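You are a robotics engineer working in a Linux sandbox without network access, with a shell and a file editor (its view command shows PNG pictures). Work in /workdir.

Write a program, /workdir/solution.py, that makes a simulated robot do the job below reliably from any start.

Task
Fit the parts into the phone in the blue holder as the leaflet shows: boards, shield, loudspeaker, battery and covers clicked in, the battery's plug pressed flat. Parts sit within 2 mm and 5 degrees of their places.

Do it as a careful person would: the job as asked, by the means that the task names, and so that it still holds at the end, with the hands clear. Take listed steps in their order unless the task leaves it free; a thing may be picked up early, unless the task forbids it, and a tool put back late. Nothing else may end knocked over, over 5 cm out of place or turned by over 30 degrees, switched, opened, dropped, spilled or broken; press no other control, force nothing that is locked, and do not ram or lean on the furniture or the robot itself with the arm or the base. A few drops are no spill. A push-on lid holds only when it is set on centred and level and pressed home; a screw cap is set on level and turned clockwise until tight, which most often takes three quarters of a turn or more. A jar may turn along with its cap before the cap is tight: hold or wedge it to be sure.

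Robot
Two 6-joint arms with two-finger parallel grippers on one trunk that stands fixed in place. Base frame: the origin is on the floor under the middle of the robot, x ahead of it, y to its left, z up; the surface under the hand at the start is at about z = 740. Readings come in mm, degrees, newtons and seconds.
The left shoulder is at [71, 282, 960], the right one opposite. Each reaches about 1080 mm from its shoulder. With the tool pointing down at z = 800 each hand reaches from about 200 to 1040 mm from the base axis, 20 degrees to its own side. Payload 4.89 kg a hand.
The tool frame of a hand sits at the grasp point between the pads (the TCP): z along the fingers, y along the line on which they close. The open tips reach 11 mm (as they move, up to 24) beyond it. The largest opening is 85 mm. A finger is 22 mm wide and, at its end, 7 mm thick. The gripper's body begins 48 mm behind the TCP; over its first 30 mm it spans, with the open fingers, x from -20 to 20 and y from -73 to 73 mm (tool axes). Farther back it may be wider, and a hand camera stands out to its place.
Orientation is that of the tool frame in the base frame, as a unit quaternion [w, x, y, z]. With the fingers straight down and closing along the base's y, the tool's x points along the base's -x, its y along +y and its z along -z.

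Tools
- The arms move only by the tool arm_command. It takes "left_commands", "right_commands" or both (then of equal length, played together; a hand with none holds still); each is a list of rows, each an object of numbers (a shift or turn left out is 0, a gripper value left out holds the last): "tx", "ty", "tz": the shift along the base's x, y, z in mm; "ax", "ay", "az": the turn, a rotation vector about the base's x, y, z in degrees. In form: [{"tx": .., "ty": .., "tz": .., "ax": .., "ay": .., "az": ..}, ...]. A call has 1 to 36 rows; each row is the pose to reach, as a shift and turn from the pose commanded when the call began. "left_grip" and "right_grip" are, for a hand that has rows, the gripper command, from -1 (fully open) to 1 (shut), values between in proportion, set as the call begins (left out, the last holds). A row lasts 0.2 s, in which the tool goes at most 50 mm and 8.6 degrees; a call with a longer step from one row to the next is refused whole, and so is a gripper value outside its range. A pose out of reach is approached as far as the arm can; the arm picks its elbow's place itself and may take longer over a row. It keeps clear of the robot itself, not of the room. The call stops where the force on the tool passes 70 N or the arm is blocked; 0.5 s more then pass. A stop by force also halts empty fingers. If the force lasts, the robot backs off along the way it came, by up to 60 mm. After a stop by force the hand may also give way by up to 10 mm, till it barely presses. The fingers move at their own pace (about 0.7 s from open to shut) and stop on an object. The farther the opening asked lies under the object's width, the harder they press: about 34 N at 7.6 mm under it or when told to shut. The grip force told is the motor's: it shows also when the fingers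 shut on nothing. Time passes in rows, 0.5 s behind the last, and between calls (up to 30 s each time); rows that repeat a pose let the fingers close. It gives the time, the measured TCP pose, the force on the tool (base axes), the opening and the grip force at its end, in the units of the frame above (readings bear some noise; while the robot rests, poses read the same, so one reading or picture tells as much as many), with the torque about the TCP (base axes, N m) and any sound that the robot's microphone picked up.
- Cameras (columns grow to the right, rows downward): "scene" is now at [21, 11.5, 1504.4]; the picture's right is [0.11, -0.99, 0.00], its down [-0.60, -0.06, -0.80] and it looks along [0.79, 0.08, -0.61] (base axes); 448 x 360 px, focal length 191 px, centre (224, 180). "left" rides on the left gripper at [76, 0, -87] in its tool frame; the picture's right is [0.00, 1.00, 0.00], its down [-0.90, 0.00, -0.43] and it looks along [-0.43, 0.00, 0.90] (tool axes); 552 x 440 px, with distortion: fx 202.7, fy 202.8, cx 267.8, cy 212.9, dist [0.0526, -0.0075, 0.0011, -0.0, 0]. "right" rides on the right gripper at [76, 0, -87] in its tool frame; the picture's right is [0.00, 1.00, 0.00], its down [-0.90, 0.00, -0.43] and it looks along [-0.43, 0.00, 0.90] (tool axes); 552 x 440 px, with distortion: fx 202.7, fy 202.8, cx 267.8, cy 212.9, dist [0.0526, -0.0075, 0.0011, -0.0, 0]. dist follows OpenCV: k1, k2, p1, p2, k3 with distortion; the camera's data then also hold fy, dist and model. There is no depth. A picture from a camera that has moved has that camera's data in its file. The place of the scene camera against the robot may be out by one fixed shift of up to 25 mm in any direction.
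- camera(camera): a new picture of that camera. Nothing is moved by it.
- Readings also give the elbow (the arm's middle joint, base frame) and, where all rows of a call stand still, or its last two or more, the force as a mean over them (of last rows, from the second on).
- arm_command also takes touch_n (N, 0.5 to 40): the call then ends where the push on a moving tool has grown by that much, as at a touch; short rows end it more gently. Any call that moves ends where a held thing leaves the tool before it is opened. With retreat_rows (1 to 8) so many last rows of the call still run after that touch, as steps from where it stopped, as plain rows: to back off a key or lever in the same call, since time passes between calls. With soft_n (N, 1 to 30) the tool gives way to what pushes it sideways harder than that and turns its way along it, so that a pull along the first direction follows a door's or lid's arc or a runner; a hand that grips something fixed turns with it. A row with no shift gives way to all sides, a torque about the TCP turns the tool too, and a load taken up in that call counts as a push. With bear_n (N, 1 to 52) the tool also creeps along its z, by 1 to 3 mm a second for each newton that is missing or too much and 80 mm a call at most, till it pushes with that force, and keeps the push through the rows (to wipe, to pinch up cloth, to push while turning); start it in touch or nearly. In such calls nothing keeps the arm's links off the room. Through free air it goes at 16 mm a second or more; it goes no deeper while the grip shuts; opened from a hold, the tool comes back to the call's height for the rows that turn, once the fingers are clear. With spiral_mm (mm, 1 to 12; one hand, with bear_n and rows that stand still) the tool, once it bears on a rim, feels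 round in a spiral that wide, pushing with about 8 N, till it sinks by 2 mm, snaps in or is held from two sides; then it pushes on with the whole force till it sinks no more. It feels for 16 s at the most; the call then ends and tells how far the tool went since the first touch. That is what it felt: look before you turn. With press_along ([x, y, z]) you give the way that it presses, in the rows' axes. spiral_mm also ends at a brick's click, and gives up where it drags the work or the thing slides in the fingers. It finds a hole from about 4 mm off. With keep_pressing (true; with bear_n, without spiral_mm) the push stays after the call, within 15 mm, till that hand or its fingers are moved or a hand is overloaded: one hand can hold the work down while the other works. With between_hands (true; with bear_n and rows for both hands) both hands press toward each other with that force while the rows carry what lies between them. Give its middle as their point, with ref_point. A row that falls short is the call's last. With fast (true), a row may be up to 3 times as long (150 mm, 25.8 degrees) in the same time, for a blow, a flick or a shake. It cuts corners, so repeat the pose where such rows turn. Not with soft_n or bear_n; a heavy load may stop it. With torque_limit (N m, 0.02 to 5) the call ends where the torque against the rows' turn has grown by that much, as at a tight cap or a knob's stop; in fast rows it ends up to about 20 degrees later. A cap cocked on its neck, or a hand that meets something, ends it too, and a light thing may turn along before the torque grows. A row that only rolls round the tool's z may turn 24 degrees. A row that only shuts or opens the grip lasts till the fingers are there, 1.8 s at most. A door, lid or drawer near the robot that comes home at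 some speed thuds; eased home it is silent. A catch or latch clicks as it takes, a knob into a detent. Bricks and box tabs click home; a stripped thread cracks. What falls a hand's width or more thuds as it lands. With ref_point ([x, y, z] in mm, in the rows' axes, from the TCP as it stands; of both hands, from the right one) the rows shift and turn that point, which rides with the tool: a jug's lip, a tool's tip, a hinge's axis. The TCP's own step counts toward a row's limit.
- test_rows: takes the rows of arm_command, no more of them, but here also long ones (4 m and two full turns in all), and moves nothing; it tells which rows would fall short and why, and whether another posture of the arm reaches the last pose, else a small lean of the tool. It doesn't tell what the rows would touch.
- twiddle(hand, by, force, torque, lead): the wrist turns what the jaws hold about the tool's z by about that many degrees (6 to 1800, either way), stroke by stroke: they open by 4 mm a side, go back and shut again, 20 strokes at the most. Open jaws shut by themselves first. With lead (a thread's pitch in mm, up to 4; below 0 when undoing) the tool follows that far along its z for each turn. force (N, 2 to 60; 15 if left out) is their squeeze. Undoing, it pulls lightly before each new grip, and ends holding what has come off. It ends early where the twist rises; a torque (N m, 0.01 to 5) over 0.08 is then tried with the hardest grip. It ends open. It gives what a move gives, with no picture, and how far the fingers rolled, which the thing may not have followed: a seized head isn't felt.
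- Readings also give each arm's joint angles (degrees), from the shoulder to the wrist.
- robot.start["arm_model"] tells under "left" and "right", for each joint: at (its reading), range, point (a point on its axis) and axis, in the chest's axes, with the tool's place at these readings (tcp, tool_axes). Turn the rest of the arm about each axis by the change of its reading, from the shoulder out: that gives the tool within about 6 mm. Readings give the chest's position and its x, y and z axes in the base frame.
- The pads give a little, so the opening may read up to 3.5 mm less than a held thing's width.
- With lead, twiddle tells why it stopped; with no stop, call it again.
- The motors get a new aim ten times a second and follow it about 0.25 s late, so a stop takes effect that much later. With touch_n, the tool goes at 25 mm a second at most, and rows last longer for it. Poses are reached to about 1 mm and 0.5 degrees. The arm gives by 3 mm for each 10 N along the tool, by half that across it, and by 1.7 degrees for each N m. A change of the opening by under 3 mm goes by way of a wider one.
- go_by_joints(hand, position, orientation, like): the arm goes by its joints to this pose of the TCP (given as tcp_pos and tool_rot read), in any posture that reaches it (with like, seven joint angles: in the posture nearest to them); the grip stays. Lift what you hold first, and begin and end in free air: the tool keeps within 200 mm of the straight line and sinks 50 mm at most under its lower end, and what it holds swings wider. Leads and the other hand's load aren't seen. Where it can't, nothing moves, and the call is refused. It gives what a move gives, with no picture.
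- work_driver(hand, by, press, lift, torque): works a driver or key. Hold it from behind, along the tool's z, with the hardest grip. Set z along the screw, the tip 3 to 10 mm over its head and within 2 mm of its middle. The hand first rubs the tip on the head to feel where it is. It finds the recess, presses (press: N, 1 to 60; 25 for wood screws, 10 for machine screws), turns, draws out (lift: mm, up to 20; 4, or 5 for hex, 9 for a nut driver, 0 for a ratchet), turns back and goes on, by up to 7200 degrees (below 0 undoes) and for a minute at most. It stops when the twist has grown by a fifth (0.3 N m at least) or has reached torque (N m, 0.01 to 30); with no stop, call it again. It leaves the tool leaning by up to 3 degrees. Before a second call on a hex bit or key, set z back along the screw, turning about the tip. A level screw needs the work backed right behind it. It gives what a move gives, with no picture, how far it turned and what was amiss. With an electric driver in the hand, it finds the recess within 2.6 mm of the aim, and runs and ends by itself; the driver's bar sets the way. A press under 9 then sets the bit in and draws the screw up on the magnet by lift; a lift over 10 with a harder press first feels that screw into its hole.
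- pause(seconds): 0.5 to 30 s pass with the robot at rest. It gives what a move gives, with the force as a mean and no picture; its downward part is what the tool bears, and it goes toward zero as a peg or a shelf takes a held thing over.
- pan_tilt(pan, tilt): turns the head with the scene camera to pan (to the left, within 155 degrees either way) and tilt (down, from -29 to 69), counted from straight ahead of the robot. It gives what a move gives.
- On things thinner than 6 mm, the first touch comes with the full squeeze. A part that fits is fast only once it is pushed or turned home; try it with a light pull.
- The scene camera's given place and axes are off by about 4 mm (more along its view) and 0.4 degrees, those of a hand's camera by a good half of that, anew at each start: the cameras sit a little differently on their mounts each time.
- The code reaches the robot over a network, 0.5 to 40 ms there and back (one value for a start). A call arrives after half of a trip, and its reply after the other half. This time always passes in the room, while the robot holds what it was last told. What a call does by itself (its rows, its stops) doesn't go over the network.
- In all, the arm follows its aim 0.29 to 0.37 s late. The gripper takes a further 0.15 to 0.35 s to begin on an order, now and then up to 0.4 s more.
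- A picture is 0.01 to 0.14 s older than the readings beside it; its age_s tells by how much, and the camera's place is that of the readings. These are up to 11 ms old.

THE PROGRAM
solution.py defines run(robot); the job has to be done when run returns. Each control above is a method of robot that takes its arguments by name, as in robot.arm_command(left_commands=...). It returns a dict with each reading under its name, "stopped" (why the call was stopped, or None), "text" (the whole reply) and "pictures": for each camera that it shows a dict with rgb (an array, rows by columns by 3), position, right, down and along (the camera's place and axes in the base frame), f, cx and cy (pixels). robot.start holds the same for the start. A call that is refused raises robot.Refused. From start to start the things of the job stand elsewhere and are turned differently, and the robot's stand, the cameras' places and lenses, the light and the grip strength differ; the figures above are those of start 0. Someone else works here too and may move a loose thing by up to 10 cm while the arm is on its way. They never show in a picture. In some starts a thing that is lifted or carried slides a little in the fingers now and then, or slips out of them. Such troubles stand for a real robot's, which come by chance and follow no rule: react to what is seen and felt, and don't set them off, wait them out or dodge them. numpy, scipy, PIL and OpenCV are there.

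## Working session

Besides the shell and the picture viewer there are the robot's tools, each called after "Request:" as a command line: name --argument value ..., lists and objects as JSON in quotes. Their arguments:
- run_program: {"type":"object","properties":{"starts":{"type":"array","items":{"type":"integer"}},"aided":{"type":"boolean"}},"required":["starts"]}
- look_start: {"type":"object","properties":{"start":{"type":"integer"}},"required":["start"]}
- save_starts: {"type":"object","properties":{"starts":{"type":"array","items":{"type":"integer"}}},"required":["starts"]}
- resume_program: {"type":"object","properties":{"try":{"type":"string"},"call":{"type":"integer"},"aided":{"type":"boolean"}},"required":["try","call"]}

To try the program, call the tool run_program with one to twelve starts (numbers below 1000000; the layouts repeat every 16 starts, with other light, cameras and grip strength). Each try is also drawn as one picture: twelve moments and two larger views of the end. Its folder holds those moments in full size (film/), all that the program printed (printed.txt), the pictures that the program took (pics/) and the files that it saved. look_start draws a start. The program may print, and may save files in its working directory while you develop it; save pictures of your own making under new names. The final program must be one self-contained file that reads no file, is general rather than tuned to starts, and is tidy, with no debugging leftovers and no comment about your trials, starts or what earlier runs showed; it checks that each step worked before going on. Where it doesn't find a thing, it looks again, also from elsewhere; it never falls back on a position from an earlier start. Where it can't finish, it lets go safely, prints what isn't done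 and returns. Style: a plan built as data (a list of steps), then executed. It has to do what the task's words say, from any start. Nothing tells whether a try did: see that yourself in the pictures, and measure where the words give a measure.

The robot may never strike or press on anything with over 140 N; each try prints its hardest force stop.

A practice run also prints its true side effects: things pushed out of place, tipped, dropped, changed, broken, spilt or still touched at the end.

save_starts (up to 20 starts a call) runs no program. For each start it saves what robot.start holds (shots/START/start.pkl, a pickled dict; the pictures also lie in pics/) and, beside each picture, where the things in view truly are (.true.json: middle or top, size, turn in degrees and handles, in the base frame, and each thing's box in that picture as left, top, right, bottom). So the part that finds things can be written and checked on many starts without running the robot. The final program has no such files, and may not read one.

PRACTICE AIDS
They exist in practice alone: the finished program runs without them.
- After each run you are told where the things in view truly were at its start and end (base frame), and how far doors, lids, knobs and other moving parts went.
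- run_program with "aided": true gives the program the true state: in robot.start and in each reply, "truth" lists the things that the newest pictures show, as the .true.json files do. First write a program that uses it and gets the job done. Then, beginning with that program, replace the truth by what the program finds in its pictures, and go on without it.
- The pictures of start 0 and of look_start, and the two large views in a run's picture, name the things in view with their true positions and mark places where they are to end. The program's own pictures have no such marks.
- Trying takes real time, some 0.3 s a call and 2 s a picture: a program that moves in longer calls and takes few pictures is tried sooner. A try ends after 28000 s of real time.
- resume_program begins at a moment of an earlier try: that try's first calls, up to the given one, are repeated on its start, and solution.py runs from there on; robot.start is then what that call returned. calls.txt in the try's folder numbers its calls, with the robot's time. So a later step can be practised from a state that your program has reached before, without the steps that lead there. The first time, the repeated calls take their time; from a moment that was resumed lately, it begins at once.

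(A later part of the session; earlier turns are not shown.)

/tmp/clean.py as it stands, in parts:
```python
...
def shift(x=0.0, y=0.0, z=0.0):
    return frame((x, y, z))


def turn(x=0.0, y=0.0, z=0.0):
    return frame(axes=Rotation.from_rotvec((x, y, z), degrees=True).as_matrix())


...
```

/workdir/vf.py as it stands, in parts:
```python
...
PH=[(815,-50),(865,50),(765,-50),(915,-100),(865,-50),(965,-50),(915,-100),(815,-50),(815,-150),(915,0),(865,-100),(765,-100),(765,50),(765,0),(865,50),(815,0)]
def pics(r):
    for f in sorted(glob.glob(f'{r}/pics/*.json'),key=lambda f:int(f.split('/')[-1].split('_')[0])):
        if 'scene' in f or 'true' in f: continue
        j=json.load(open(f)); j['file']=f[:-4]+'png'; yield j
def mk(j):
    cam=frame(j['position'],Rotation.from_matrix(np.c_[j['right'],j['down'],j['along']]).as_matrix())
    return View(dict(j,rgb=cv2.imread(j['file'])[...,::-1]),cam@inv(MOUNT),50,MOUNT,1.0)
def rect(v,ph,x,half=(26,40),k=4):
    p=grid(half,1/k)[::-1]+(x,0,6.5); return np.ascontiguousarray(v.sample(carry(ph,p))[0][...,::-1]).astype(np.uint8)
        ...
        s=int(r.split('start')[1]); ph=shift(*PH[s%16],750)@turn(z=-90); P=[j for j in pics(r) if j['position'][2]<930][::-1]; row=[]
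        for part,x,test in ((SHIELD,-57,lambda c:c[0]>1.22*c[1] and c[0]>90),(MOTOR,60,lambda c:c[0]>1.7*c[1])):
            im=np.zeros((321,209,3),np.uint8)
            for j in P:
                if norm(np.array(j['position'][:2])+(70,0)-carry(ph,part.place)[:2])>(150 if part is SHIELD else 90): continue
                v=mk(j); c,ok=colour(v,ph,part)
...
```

View /workdir/pics/missed.png

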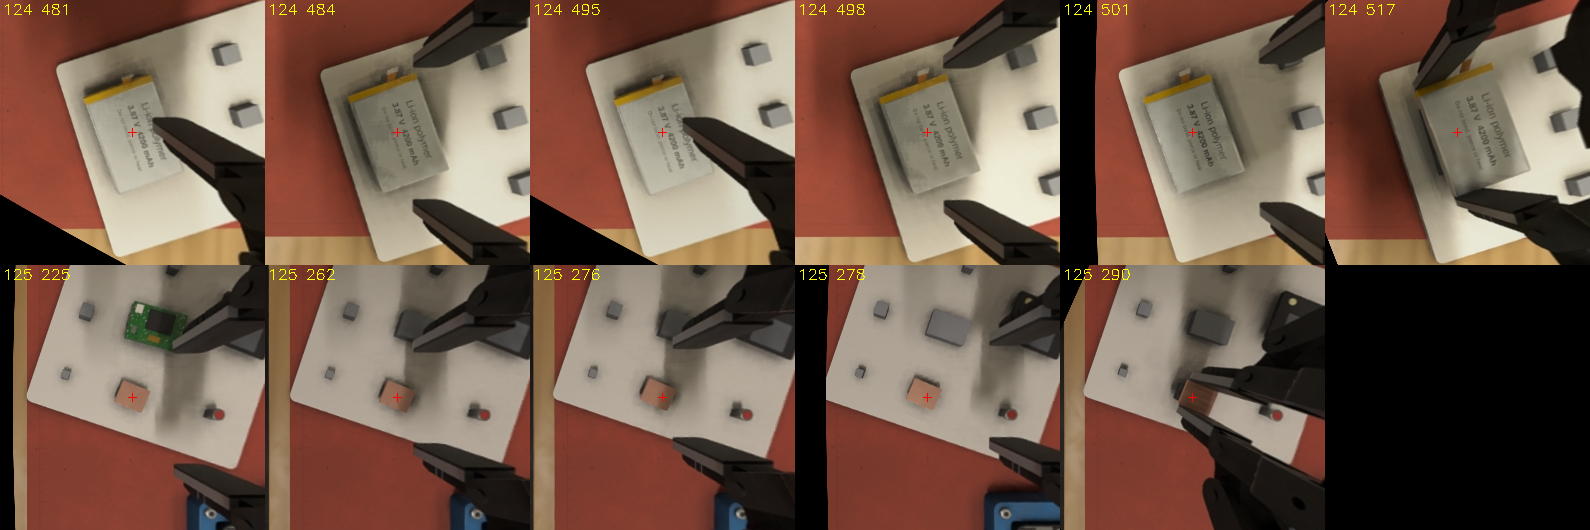

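Request:
run_program --starts '[120,121,122,123,131,133,134,136,137,138,139,149]'

```text
start 120: the program ran to its end; ended at 885 s after 565 calls; force stops 0; side effects: none; picture: runs/037_start120/film.png
truly, at the start (base frame, mm): main camera middle [654.0, 57.0, 755.0], turned -75.0 degrees; wide camera middle [704.0, 128.0, 755.0], turned -89.0 degrees; front camera middle [662.0, 0.0, 754.0], turned -77.0 degrees; earpiece middle [645.0, 119.0, 754.0], turned -86.0 degrees; main board middle [713.0, 70.0, 754.0], turned -78.0 degrees; copper shield can middle [722.0, 9.0, 752.0], turned -85.0 degrees; charging board middle [786.0, -392.0, 754.0], turned -92.0 degrees; loudspeaker box middle [793.0, -338.0, 754.0], turned -103.0 degrees; yellow-edged phone battery middle [689.0, -362.0, 754.0], turned -95.0 degrees; main board cover middle [780.0, 107.0, 752.0], turned -84.0 degrees; white antenna cover middle [779.0, -450.0, 752.0], turned -93.0 degrees; steel heater tube middle [745.0, 255.0, 789.0], turned -90.0 degrees; knurled ring nut middle [670.0, 265.0, 747.0], turned -90.0 degrees; new heater middle [805.0, 255.0, 782.0], turned -90.0 degrees; small parts board middle [725.0, 68.0, 746.0], turned -81.0 degrees; battery parts board middle [741.0, -387.0, 746.0], turned -97.0 degrees
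truly, at the end (base frame, mm): main camera middle [789.0, -80.0, 756.0], turned -90.0 degrees; wide camera middle [789.0, -99.0, 756.0], turned -90.0 degrees; charging board middle [820.0, -216.0, 755.0], turned -91.0 degrees; loudspeaker box middle [793.0, -216.0, 756.0], turned -89.0 degrees; yellow-edged phone battery middle [815.0, -159.0, 755.0], turned -90.0 degrees; main board cover middle [823.0, -93.0, 757.0], turned -90.0 degrees; white antenna cover middle [827.0, -216.0, 757.0], turned -90.0 degrees; battery parts board middle [741.0, -387.0, 746.0], turned -97.0 degrees; knurled ring nut middle [670.0, 265.0, 747.0], turned -90.0 degrees; steel heater tube middle [745.0, 255.0, 789.0], turned -90.0 degrees; new heater middle [805.0, 255.0, 782.0], turned -90.0 degrees; red scrap tray middle [815.0, 575.0, 754.0], turned -87.0 degrees; heater stand middle [805.0, 255.0, 753.0], turned -90.0 degrees; burnt heater middle [865.0, 255.0, 782.0], turned -90.0 degrees
truly, parts that move: battery ribbon plug turns from 0 (shut) to 70 (open) degrees: 45 at the start, -2 to 45 on the way, -2 at the end
All parts are fitted and the plug is flat.

start 121: the program ran to its end; ended at 863 s after 537 calls; force stops 0; side effects: none; picture: runs/037_start121/film.png
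truly, at the start (base frame, mm): main camera middle [786.0, 235.0, 755.0], turned -74.0 degrees; wide camera middle [835.0, 306.0, 755.0], turned -88.0 degrees; earpiece middle [776.0, 296.0, 754.0], turned -85.0 degrees; main board middle [845.0, 249.0, 754.0], turned -77.0 degrees; copper shield can middle [856.0, 188.0, 752.0], turned -84.0 degrees; charging board middle [924.0, -224.0, 754.0], turned -72.0 degrees; loudspeaker box middle [911.0, -171.0, 754.0], turned -83.0 degrees; yellow-edged phone battery middle [823.0, -230.0, 754.0], turned -75.0 degrees; main board cover middle [911.0, 287.0, 752.0], turned -83.0 degrees; white antenna cover middle [938.0, -281.0, 752.0], turned -73.0 degrees; knurled ring nut middle [770.0, 415.0, 747.0], turned -90.0 degrees; steel heater tube middle [845.0, 405.0, 789.0], turned -90.0 degrees; small parts board middle [857.0, 247.0, 746.0], turned -80.0 degrees; new heater middle [905.0, 405.0, 782.0], turned -90.0 degrees; heater stand middle [905.0, 405.0, 753.0], turned -90.0 degrees; burnt heater middle [965.0, 405.0, 782.0], turned -90.0 degrees
truly, at the end (base frame, mm): main camera middle [889.0, 70.0, 756.0], turned -91.0 degrees; wide camera middle [889.0, 51.0, 756.0], turned -90.0 degrees; charging board middle [920.0, -66.0, 755.0], turned -90.0 degrees; loudspeaker box middle [893.0, -66.0, 756.0], turned -90.0 degrees; yellow-edged phone battery middle [915.0, -9.0, 755.0], turned -90.0 degrees; main board cover middle [923.0, 57.0, 757.0], turned -90.0 degrees; white antenna cover middle [927.0, -66.0, 757.0], turned -90.0 degrees; knurled ring nut middle [770.0, 415.0, 747.0], turned -90.0 degrees; steel heater tube middle [845.0, 405.0, 789.0], turned -90.0 degrees; heater stand middle [905.0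, 405.0, 753.0], turned -90.0 degrees; small parts board middle [857.0, 247.0, 746.0], turned -80.0 degrees
truly, parts that move: battery ribbon plug turns from 0 (shut) to 70 (open) degrees: 45 at the start, -2 to 45 on the way, -2 at the end
All parts are fitted and the plug is flat.

start 122: the program ran to its end; ended at 907 s after 589 calls; force stops 0; side effects: none; picture: runs/037_start122/film.png
truly, at the start (base frame, mm): main camera middle [769.0, 143.0, 755.0], turned -86.0 degrees; wide camera middle [831.0, 203.0, 755.0], turned -100.0 degrees; earpiece middle [771.0, 205.0, 754.0], turned -97.0 degrees; main board middle [829.0, 145.0, 754.0], turned -89.0 degrees; copper shield can middle [828.0, 83.0, 752.0], turned -96.0 degrees; charging board middle [861.0, -338.0, 754.0], turned -74.0 degrees; loudspeaker box middle [850.0, -284.0, 754.0], turned -85.0 degrees; yellow-edged phone battery middle [759.0, -339.0, 754.0], turned -77.0 degrees; main board cover middle [902.0, 169.0, 752.0], turned -95.0 degrees; white antenna cover middle [872.0, -395.0, 752.0], turned -75.0 degrees; steel heater tube middle [795.0, 305.0, 789.0], turned -90.0 degrees; knurled ring nut middle [720.0, 315.0, 747.0], turned -90.0 degrees; new heater middle [855.0, 305.0, 782.0], turned -90.0 degrees; heater stand middle [855.0, 305.0, 753.0], turned -90.0 degrees; burnt heater middle [915.0, 305.0, 782.0], turned -90.0 degrees; battery parts board middle [816.0, -347.0, 746.0], turned -79.0 degrees
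truly, at the end (base frame, mm): main camera middle [839.0, -31.0, 756.0], turned -90.0 degrees; wide camera middle [839.0, -49.0, 756.0], turned -90.0 degrees; charging board middle [870.0, -167.0, 755.0], turned -90.0 degrees; loudspeaker box middle [843.0, -167.0, 756.0], turned -90.0 degrees; yellow-edged phone battery middle [865.0, -110.0, 755.0], turned -90.0 degrees; main board cover middle [873.0, -44.0, 757.0], turned -90.0 degrees; white antenna cover middle [877.0, -167.0, 757.0], turned -90.0 degrees; knurled ring nut middle [720.0, 315.0, 747.0], turned -90.0 degrees; steel heater tube middle [795.0, 305.0, 789.0], turned -90.0 degrees; battery parts board middle [816.0, -347.0, 746.0], turned -79.0 degrees; new heater middle [855.0, 305.0, 782.0], turned -90.0 degrees; heater stand middle [855.0, 305.0, 753.0], turned -90.0 degrees; red scrap tray middle [865.0, 625.0, 754.0], turned -87.0 degrees
truly, parts that move: battery ribbon plug turns from 0 (shut) to 70 (open) degrees: 45 at the start, -2 to 45 on the way, -2 at the end
All parts are fitted and the plug is flat.

start 123: the program ran to its end; ended at 952 s after 611 calls; force stops 0; side effects: none; picture: runs/037_start123/film.png
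truly, at the start (base frame, mm): main camera middle [660.0, 156.0, 755.0], turned -90.0 degrees; wide camera middle [726.0, 212.0, 755.0], turned -104.0 degrees; front camera middle [654.0, 99.0, 754.0], turned -92.0 degrees; earpiece middle [666.0, 218.0, 754.0], turned -101.0 degrees; main board middle [720.0, 154.0, 754.0], turned -93.0 degrees; copper shield can middle [714.0, 93.0, 752.0], turned -100.0 degrees; charging board middle [772.0, -348.0, 754.0], turned -65.0 degrees; loudspeaker box middle [753.0, -296.0, 754.0], turned -76.0 degrees; yellow-edged phone battery middle [672.0, -365.0, 754.0], turned -68.0 degrees; main board cover middle [794.0, 173.0, 752.0], turned -99.0 degrees; white antenna cover middle [792.0, -402.0, 752.0], turned -66.0 degrees; steel heater tube middle [695.0, 305.0, 789.0], turned -90.0 degrees; knurled ring nut middle [620.0, 315.0, 747.0], turned -90.0 degrees; empty phone frame middle [765.0, -100.0, 754.0], turned -90.0 degrees; new heater middle [755.0, 305.0, 782.0], turned -90.0 degrees; battery parts board middle [730.0, -363.0, 746.0], turned -70.0 degrees
truly, at the end (base frame, mm): main camera middle [739.0, -30.0, 756.0], turned -90.0 degrees; wide camera middle [739.0, -49.0, 756.0], turned -90.0 degrees; charging board middle [770.0, -166.0, 755.0], turned -90.0 degrees; loudspeaker box middle [743.0, -166.0, 756.0], turned -90.0 degrees; yellow-edged phone battery middle [765.0, -109.0, 755.0], turned -90.0 degrees; main board cover middle [773.0, -43.0, 757.0], turned -89.0 degrees; white antenna cover middle [777.0, -166.0, 757.0], turned -90.0 degrees; knurled ring nut middle [620.0, 315.0, 747.0], turned -90.0 degrees; steel heater tube middle [695.0, 305.0, 789.0], turned -90.0 degrees; battery parts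 board middle [730.0, -363.0, 746.0], turned -70.0 degrees; new heater middle [755.0, 305.0, 782.0], turned -90.0 degrees; heater stand middle [755.0, 305.0, 753.0], turned -90.0 degrees; burnt heater middle [815.0, 305.0, 782.0], turned -90.0 degrees; red scrap tray middle [765.0, 625.0, 754.0], turned -87.0 degrees; purple cloth middle [785.0, -678.0, 761.0], its own corners [[711.0, -632.0, 747.0], [776.0, -696.0, 740.0], [742.0, -727.0, 758.0], [811.0, -587.0, 742.0]], 24% lying open; small parts board middle [732.0, 149.0, 746.0], turned -96.0 degrees
truly, parts that move: battery ribbon plug turns from 0 (shut) to 70 (open) degrees: 45 at the start, -2 to 45 on the way, -2 at the end
All parts are fitted and the plug is flat.

start 131: the program ran to its end; ended at 895 s after 576 calls; force stops 0; side effects: none; picture: runs/037_start131/film.png
truly, at the start (base frame, mm): main camera middle [753.0, 134.0, 755.0], turned -83.0 degrees; wide camera middle [812.0, 198.0, 755.0], turned -97.0 degrees; front camera middle [755.0, 76.0, 754.0], turned -85.0 degrees; earpiece middle [752.0, 196.0, 754.0], turned -94.0 degrees; vibration motor middle [886.0, 87.0, 754.0], turned -89.0 degrees; main board middle [813.0, 140.0, 754.0], turned -86.0 degrees; copper shield can middle [815.0, 78.0, 752.0], turned -93.0 degrees; charging board middle [971.0, -359.0, 754.0], turned -85.0 degrees; loudspeaker box middle [971.0, -304.0, 754.0], turned -96.0 degrees; yellow-edged phone battery middle [871.0, -340.0, 754.0], turned -88.0 degrees; main board cover middle [885.0, 167.0, 752.0], turned -92.0 degrees; white antenna cover middle [970.0, -417.0, 752.0], turned -86.0 degrees; battery parts board middle [926.0, -358.0, 746.0], turned -90.0 degrees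; knurled ring nut middle [770.0, 315.0, 747.0], turned -90.0 degrees; steel heater tube middle [845.0, 305.0, 789.0], turned -90.0 degrees; small parts board middle [825.0, 136.0, 746.0], turned -89.0 degrees
truly, at the end (base frame, mm): main camera middle [889.0, -30.0, 756.0], turned -90.0 degrees; wide camera middle [889.0, -49.0, 756.0], turned -90.0 degrees; charging board middle [920.0, -166.0, 755.0], turned -91.0 degrees; loudspeaker box middle [893.0, -166.0, 756.0], turned -91.0 degrees; yellow-edged phone battery middle [915.0, -109.0, 755.0], turned -90.0 degrees; main board cover middle [923.0, -43.0, 757.0], turned -90.0 degrees; white antenna cover middle [927.0, -166.0, 757.0], turned -90.0 degrees; knurled ring nut middle [770.0, 315.0, 747.0], turned -90.0 degrees; steel heater tube middle [845.0, 305.0, 789.0], turned -90.0 degrees; new heater middle [905.0, 305.0, 782.0], turned -90.0 degrees
truly, parts that move: battery ribbon plug turns from 0 (shut) to 70 (open) degrees: 45 at the start, -2 to 45 on the way, -2 at the end
All parts are fitted and the plug is flat.

start 133: the program ran to its end; ended at 886 s after 547 calls; force stops 0; side effects: none; picture: runs/037_start133/film.png
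truly, at the start (base frame, mm): main camera middle [798.0, 200.0, 755.0], turned -84.0 degrees; wide camera middle [858.0, 262.0, 755.0], turned -98.0 degrees; earpiece middle [798.0, 262.0, 754.0], turned -95.0 degrees; main board middle [858.0, 204.0, 754.0], turned -87.0 degrees; charging board middle [975.0, -271.0, 754.0], turned -64.0 degrees; loudspeaker box middle [955.0, -220.0, 754.0], turned -75.0 degrees; yellow-edged phone battery middle [875.0, -291.0, 754.0], turned -67.0 degrees; main board cover middle [930.0, 229.0, 752.0], turned -93.0 degrees; white antenna cover middle [996.0, -326.0, 752.0], turned -65.0 degrees; knurled ring nut middle [820.0, 365.0, 747.0], turned -90.0 degrees; steel heater tube middle [895.0, 355.0, 789.0], turned -90.0 degrees; small parts board middle [870.0, 200.0, 746.0], turned -90.0 degrees
truly, at the end (base frame, mm): main camera middle [939.0, 20.0, 756.0], turned -89.0 degrees; wide camera middle [939.0, 1.0, 756.0], turned -90.0 degrees; charging board middle [970.0, -116.0, 755.0], turned -90.0 degrees; loudspeaker box middle [943.0, -116.0, 756.0], turned -90.0 degrees; yellow-edged phone battery middle [965.0, -59.0, 755.0], turned -90.0 degrees; main board cover middle [973.0, 7.0, 757.0], turned -90.0 degrees; white antenna cover middle [977.0, -116.0, 757.0], turned -90.0 degrees; steel heater tube middle [895.0, 355.0, 789.0], turned -90.0 degrees
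truly, parts that move: battery ribbon plug turns from 0 (shut) to 70 (open) degrees: 45 at the start, -2 to 45 on the way, -2 at the end
All parts are fitted and the plug is flat.

start 134: the program ran to its end; ended at 906 s after 586 calls; force stops 0; side effects: none; picture: runs/037_start134/film.png
truly, at the start (base frame, mm): main camera middle [788.0, 123.0, 755.0], turned -90.0 degrees; wide camera middle [854.0, 178.0, 755.0], turned -104.0 degrees; front camera middle [781.0, 66.0, 754.0], turned -92.0 degrees; earpiece middle [794.0, 185.0, 754.0], turned -101.0 degrees; vibration motor middle [913.0, 59.0, 754.0], turned -96.0 degrees; main board middle [848.0, 121.0, 754.0], turned -93.0 degrees; copper shield can middle [841.0, 59.0, 752.0], turned -100.0 degrees; charging board middle [978.0, -315.0, 754.0], turned -73.0 degrees; loudspeaker box middle [967.0, -261.0, 754.0], turned -84.0 degrees; yellow-edged phone battery middle [877.0, -318.0, 754.0], turned -76.0 degrees; main board cover middle [922.0, 139.0, 752.0], turned -99.0 degrees; white antenna cover middle [990.0, -372.0, 752.0], turned -74.0 degrees; steel heater tube middle [845.0, 305.0, 789.0], turned -90.0 degrees; knurled ring nut middle [770.0, 315.0, 747.0], turned -90.0 degrees; battery parts board middle [934.0, -324.0, 746.0], turned -78.0 degrees; new heater middle [905.0, 305.0, 782.0], turned -90.0 degrees
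truly, at the end (base frame, mm): main camera middle [889.0, -30.0, 756.0], turned -90.0 degrees; wide camera middle [889.0, -49.0, 756.0], turned -90.0 degrees; charging board middle [920.0, -166.0, 755.0], turned -90.0 degrees; loudspeaker box middle [893.0, -166.0, 756.0], turned -90.0 degrees; yellow-edged phone battery middle [915.0, -109.0, 755.0], turned -91.0 degrees; main board cover middle [923.0, -43.0, 757.0], turned -90.0 degrees; white antenna cover middle [927.0, -166.0, 757.0], turned -89.0 degrees; knurled ring nut middle [770.0, 315.0, 747.0], turned -90.0 degrees; steel heater tube middle [845.0, 305.0, 789.0], turned -90.0 degrees; new heater middle [905.0, 305.0, 782.0], turned -90.0 degrees
truly, parts that move: battery ribbon plug turns from 0 (shut) to 70 (open) degrees: 45 at the start, -2 to 45 on the way, -2 at the end
All parts are fitted and the plug is flat.

start 136: the program ran to its end; ended at 1089 s after 667 calls; force stops 0; side effects: none; picture: runs/037_start136/film.png
truly, at the start (base frame, mm): main camera middle [654.0, 57.0, 755.0], turned -75.0 degrees; wide camera middle [704.0, 128.0, 755.0], turned -89.0 degrees; front camera middle [662.0, 0.0, 754.0], turned -77.0 degrees; earpiece middle [645.0, 119.0, 754.0], turned -86.0 degrees; vibration motor middle [792.0, 28.0, 754.0], turned -81.0 degrees; main board middle [713.0, 70.0, 754.0], turned -78.0 degrees; copper shield can middle [722.0, 9.0, 752.0], turned -85.0 degrees; charging board middle [786.0, -392.0, 754.0], turned -92.0 degrees; loudspeaker box middle [793.0, -338.0, 754.0], turned -103.0 degrees; yellow-edged phone battery middle [689.0, -362.0, 754.0], turned -95.0 degrees; main board cover middle [780.0, 107.0, 752.0], turned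 -84.0 degrees; white antenna cover middle [779.0, -450.0, 752.0], turned -93.0 degrees; steel heater tube middle [745.0, 255.0, 789.0], turned -90.0 degrees; knurled ring nut middle [670.0, 265.0, 747.0], turned -90.0 degrees; new heater middle [805.0, 255.0, 782.0], turned -90.0 degrees; small parts board middle [725.0, 68.0, 746.0], turned -81.0 degrees
truly, at the end (base frame, mm): main camera middle [789.0, -79.0, 756.0], turned -90.0 degrees; wide camera middle [788.0, -99.0, 756.0], turned -90.0 degrees; charging board middle [820.0, -216.0, 755.0], turned -90.0 degrees; loudspeaker box middle [793.0, -216.0, 756.0], turned -91.0 degrees; yellow-edged phone battery middle [815.0, -159.0, 755.0], turned -90.0 degrees; main board cover middle [823.0, -93.0, 757.0], turned -90.0 degrees; white antenna cover middle [827.0, -216.0, 757.0], turned -90.0 degrees; battery parts board middle [741.0, -387.0, 746.0], turned -97.0 degrees; knurled ring nut middle [670.0, 265.0, 747.0], turned -90.0 degrees; steel heater tube middle [745.0, 255.0, 789.0], turned -90.0 degrees; new heater middle [805.0, 255.0, 782.0], turned -90.0 degrees; red scrap tray middle [815.0, 575.0, 754.0], turned -87.0 degrees; heater stand middle [805.0, 255.0, 753.0], turned -90.0 degrees; burnt heater middle [865.0, 255.0, 782.0], turned -90.0 degrees
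truly, parts that move: battery ribbon plug turns from 0 (shut) to 70 (open) degrees: 45 at the start, -2 to 45 on the way, -2 at the end
The yellow-edged phone battery: the fingers did not close on it. Looking again.
The yellow-edged phone battery: the fingers did not close on it. Looking again.
The yellow-edged phone battery: stopped in row 10 (right hand): the held thing left the tool. Looking again.
The yellow-edged phone battery: stopped in row 5 (right hand): the held thing left the tool. Looking again.
All parts are fitted and the plug is flat.

start 137: the program ran to its end; ended at 889 s after 577 calls; force stops 0; side effects: none; picture: runs/037_start137/film.png
truly, at the start (base frame, mm): main camera middle [786.0, 235.0, 755.0], turned -74.0 degrees; wide camera middle [835.0, 306.0, 755.0], turned -88.0 degrees; earpiece middle [776.0, 296.0, 754.0], turned -85.0 degrees; main board middle [845.0, 249.0, 754.0], turned -77.0 degrees; copper shield can middle [856.0, 188.0, 752.0], turned -84.0 degrees; charging board middle [924.0, -224.0, 754.0], turned -72.0 degrees; loudspeaker box middle [911.0, -171.0, 754.0], turned -83.0 degrees; yellow-edged phone battery middle [823.0, -230.0, 754.0], turned -75.0 degrees; main board cover middle [911.0, 287.0, 752.0], turned -83.0 degrees; white antenna cover middle [938.0, -281.0, 752.0], turned -73.0 degrees; knurled ring nut middle [770.0, 415.0, 747.0], turned -90.0 degrees; steel heater tube middle [845.0, 405.0, 789.0], turned -90.0 degrees; new heater middle [905.0, 405.0, 782.0], turned -90.0 degrees; small parts board middle [857.0, 247.0, 746.0], turned -80.0 degrees; heater stand middle [905.0, 405.0, 753.0], turned -90.0 degrees; battery parts board middle [880.0, -235.0, 746.0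], turned -77.0 degrees
truly, at the end (base frame, mm): main camera middle [890.0, 70.0, 756.0], turned -90.0 degrees; wide camera middle [889.0, 52.0, 756.0], turned -90.0 degrees; charging board middle [920.0, -66.0, 755.0], turned -90.0 degrees; loudspeaker box middle [893.0, -66.0, 756.0], turned -90.0 degrees; yellow-edged phone battery middle [915.0, -9.0, 755.0], turned -90.0 degrees; main board cover middle [923.0, 57.0, 757.0], turned -90.0 degrees; white antenna cover middle [927.0, -66.0, 757.0], turned -91.0 degrees; steel heater tube middle [845.0, 405.0, 789.0], turned -90.0 degrees; heater stand middle [905.0, 405.0, 753.0], turned -90.0 degrees; small parts board middle [857.0, 247.0, 746.0], turned -80.0 degrees
truly, parts that move: battery ribbon plug turns from 0 (shut) to 70 (open) degrees: 45 at the start, -2 to 45 on the way, -2 at the end
All parts are fitted and the plug is flat.

start 138: the program ran to its end; ended at 1092 s after 700 calls; force stops 0; side effects: none; picture: runs/037_start138/film.png
truly, at the start (base frame, mm): main camera middle [769.0, 143.0, 755.0], turned -86.0 degrees; wide camera middle [831.0, 203.0, 755.0], turned -100.0 degrees; front camera middle [768.0, 85.0, 754.0], turned -88.0 degrees; earpiece middle [771.0, 205.0, 754.0], turned -97.0 degrees; main board middle [829.0, 145.0, 754.0], turned -89.0 degrees; copper shield can middle [828.0, 83.0, 752.0], turned -96.0 degrees; charging board middle [861.0, -338.0, 754.0], turned -74.0 degrees; loudspeaker box middle [850.0, -284.0, 754.0], turned -85.0 degrees; yellow-edged phone battery middle [759.0, -339.0, 754.0], turned -77.0 degrees; main board cover middle [902.0, 169.0, 752.0], turned -95.0 degrees; white antenna cover middle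 [872.0, -395.0, 752.0], turned -75.0 degrees; steel heater tube middle [795.0, 305.0, 789.0], turned -90.0 degrees; knurled ring nut middle [720.0, 315.0, 747.0], turned -90.0 degrees; new heater middle [855.0, 305.0, 782.0], turned -90.0 degrees; heater stand middle [855.0, 305.0, 753.0], turned -90.0 degrees; battery parts board middle [816.0, -347.0, 746.0], turned -79.0 degrees
truly, at the end (base frame, mm): main camera middle [839.0, -30.0, 756.0], turned -90.0 degrees; wide camera middle [839.0, -49.0, 756.0], turned -91.0 degrees; charging board middle [870.0, -166.0, 755.0], turned -91.0 degrees; loudspeaker box middle [843.0, -166.0, 756.0], turned -90.0 degrees; yellow-edged phone battery middle [865.0, -109.0, 755.0], turned -90.0 degrees; main board cover middle [873.0, -43.0, 757.0], turned -90.0 degrees; white antenna cover middle [877.0, -166.0, 757.0], turned -90.0 degrees; knurled ring nut middle [720.0, 315.0, 747.0], turned -90.0 degrees; steel heater tube middle [795.0, 305.0, 789.0], turned -90.0 degrees; battery parts board middle [816.0, -347.0, 746.0], turned -79.0 degrees; new heater middle [855.0, 305.0, 782.0], turned -90.0 degrees; heater stand middle [855.0, 305.0, 753.0], turned -90.0 degrees; red scrap tray middle [865.0, 625.0, 754.0], turned -87.0 degrees; burnt heater middle [915.0, 305.0, 782.0], turned -90.0 degrees
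truly, parts that move: battery ribbon plug turns from 0 (shut) to 70 (open) degrees: 45 at the start, -2 to 45 on the way, -2 at the end
All parts are fitted and the plug is flat.

start 139: the program ran to its end; ended at 875 s after 576 calls; force stops 0; side effects: none; picture: runs/037_start139/film.png
truly, at the start (base frame, mm): main camera middle [660.0, 156.0, 755.0], turned -90.0 degrees; wide camera middle [726.0, 212.0, 755.0], turned -104.0 degrees; front camera middle [654.0, 99.0, 754.0], turned -92.0 degrees; earpiece middle [666.0, 218.0, 754.0], turned -101.0 degrees; vibration motor middle [786.0, 93.0, 754.0], turned -96.0 degrees; main board middle [720.0, 154.0, 754.0], turned -93.0 degrees; copper shield can middle [714.0, 93.0, 752.0], turned -100.0 degrees; charging board middle [772.0, -348.0, 754.0], turned -65.0 degrees; loudspeaker box middle [753.0, -296.0, 754.0], turned -76.0 degrees; yellow-edged phone battery middle [672.0, -365.0, 754.0], turned -68.0 degrees; main board cover middle [794.0, 173.0, 752.0], turned -99.0 degrees; white antenna cover middle [792.0, -402.0, 752.0], turned -66.0 degrees; steel heater tube middle [695.0, 305.0, 789.0], turned -90.0 degrees; new heater middle [755.0, 305.0, 782.0], turned -90.0 degrees; burnt heater middle [815.0, 305.0, 782.0], turned -90.0 degrees; knurled ring nut middle [620.0, 315.0, 747.0], turned -90.0 degrees
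truly, at the end (base frame, mm): main camera middle [739.0, -30.0, 756.0], turned -90.0 degrees; wide camera middle [739.0, -49.0, 756.0], turned -89.0 degrees; charging board middle [770.0, -166.0, 755.0], turned -91.0 degrees; loudspeaker box middle [743.0, -166.0, 756.0], turned -90.0 degrees; yellow-edged phone battery middle [765.0, -109.0, 755.0], turned -90.0 degrees; main board cover middle [773.0, -43.0, 757.0], turned -90.0 degrees; white antenna cover middle [777.0, -166.0, 757.0], turned -89.0 degrees; knurled ring nut middle [620.0, 315.0, 747.0], turned -90.0 degrees; steel heater tube middle [695.0, 305.0, 789.0], turned -90.0 degrees; battery parts board middle [730.0, -363.0, 746.0], turned -70.0 degrees; new heater middle [755.0, 305.0, 782.0], turned -90.0 degrees; heater stand middle [755.0, 305.0, 753.0], turned -90.0 degrees; burnt heater middle [815.0, 305.0, 782.0], turned -90.0 degrees; red scrap tray middle [765.0, 625.0, 754.0], turned -87.0 degrees; purple cloth middle [785.0, -678.0, 761.0], its own corners [[711.0, -632.0, 747.0], [776.0, -696.0, 740.0], [742.0, -727.0, 758.0], [811.0, -587.0, 742.0]], 24% lying open; small parts board middle [732.0, 149.0, 746.0], turned -96.0 degrees
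truly, parts that move: battery ribbon plug turns from 0 (shut) to 70 (open) degrees: 45 at the start, -2 to 45 on the way, -1.7 at the end
All parts are fitted and the plug is flat.

start 149: the program ran to its end; ended at 845 s after 557 calls; force stops 0; side effects: none; picture: runs/037_start149/film.png
truly, at the start (base frame, mm): main camera middle [798.0, 200.0, 755.0], turned -84.0 degrees; wide camera middle [858.0, 262.0, 755.0], turned -98.0 degrees; main board middle [858.0, 204.0, 754.0], turned -87.0 degrees; copper shield can middle [858.0, 142.0, 752.0], turned -94.0 degrees; yellow-edged phone battery middle [875.0, -291.0, 754.0], turned -67.0 degrees; main board cover middle [930.0, 229.0, 752.0], turned -93.0 degrees; white antenna cover middle [996.0, -326.0, 752.0], turned -65.0 degrees; knurled ring nut middle [820.0, 365.0, 747.0], turned -90.0 degrees; steel heater tube middle [895.0, 355.0, 789.0], turned -90.0 degrees; small parts board middle [870.0, 200.0, 746.0], turned -90.0 degrees
truly, at the end (base frame, mm): main camera middle [939.0, 20.0, 756.0], turned -90.0 degrees; wide camera middle [940.0, 1.0, 756.0], turned -90.0 degrees; charging board middle [970.0, -116.0, 755.0], turned -90.0 degrees; loudspeaker box middle [943.0, -116.0, 756.0], turned -90.0 degrees; yellow-edged phone battery middle [965.0, -59.0, 755.0], turned -90.0 degrees; main board cover middle [973.0, 7.0, 757.0], turned -90.0 degrees; white antenna cover middle [977.0, -116.0, 757.0], turned -90.0 degrees; knurled ring nut middle [820.0, 365.0, 747.0], turned -90.0 degrees; steel heater tube middle [895.0, 355.0, 789.0], turned -90.0 degrees
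truly, parts that move: battery ribbon plug turns from 0 (shut) to 70 (open) degrees: 45 at the start, -2 to 45 on the way, -2 at the end
All parts are fitted and the plug is flat.
```

```bash
cd /workdir && sed -i 's/c\[0\]>1.7\*c\[1\]/c[0]>1.3*c[1]/; s/(150 if part is SHIELD else 90)/(150 if part is SHIELD else 125)/' vf.py && python3 vf.py 037 && cat > vf4.py <<'E'
from vf import *
s=138; r=f'runs/037_start{s}'; ph=shift(*PH[s%16],750)@turn(z=-90); t=[]
for j in pics(r):
    n=int(j['file'].split('/')[-1].split('_')[0])
    if n<50 or j['position'][2]>930 or norm(np.array(j['position'][:2])+(76,0)-PH[s%16])>130: continue
    im=rect(mk(j),ph,0,(90,42),1.4); cv2.putText(im,f"{n}",(105,14),0,.5,(0,255,255),1); t.append(im)
print(len(t))
while len(t)%7: t.append(t[0]*0)
cv2.imwrite('pics/seq138.png',np.vstack([np.hstack(t[i:i+7]) for i in range(0,len(t),7)]))
E
python3 vf4.py
```

```text
69
```

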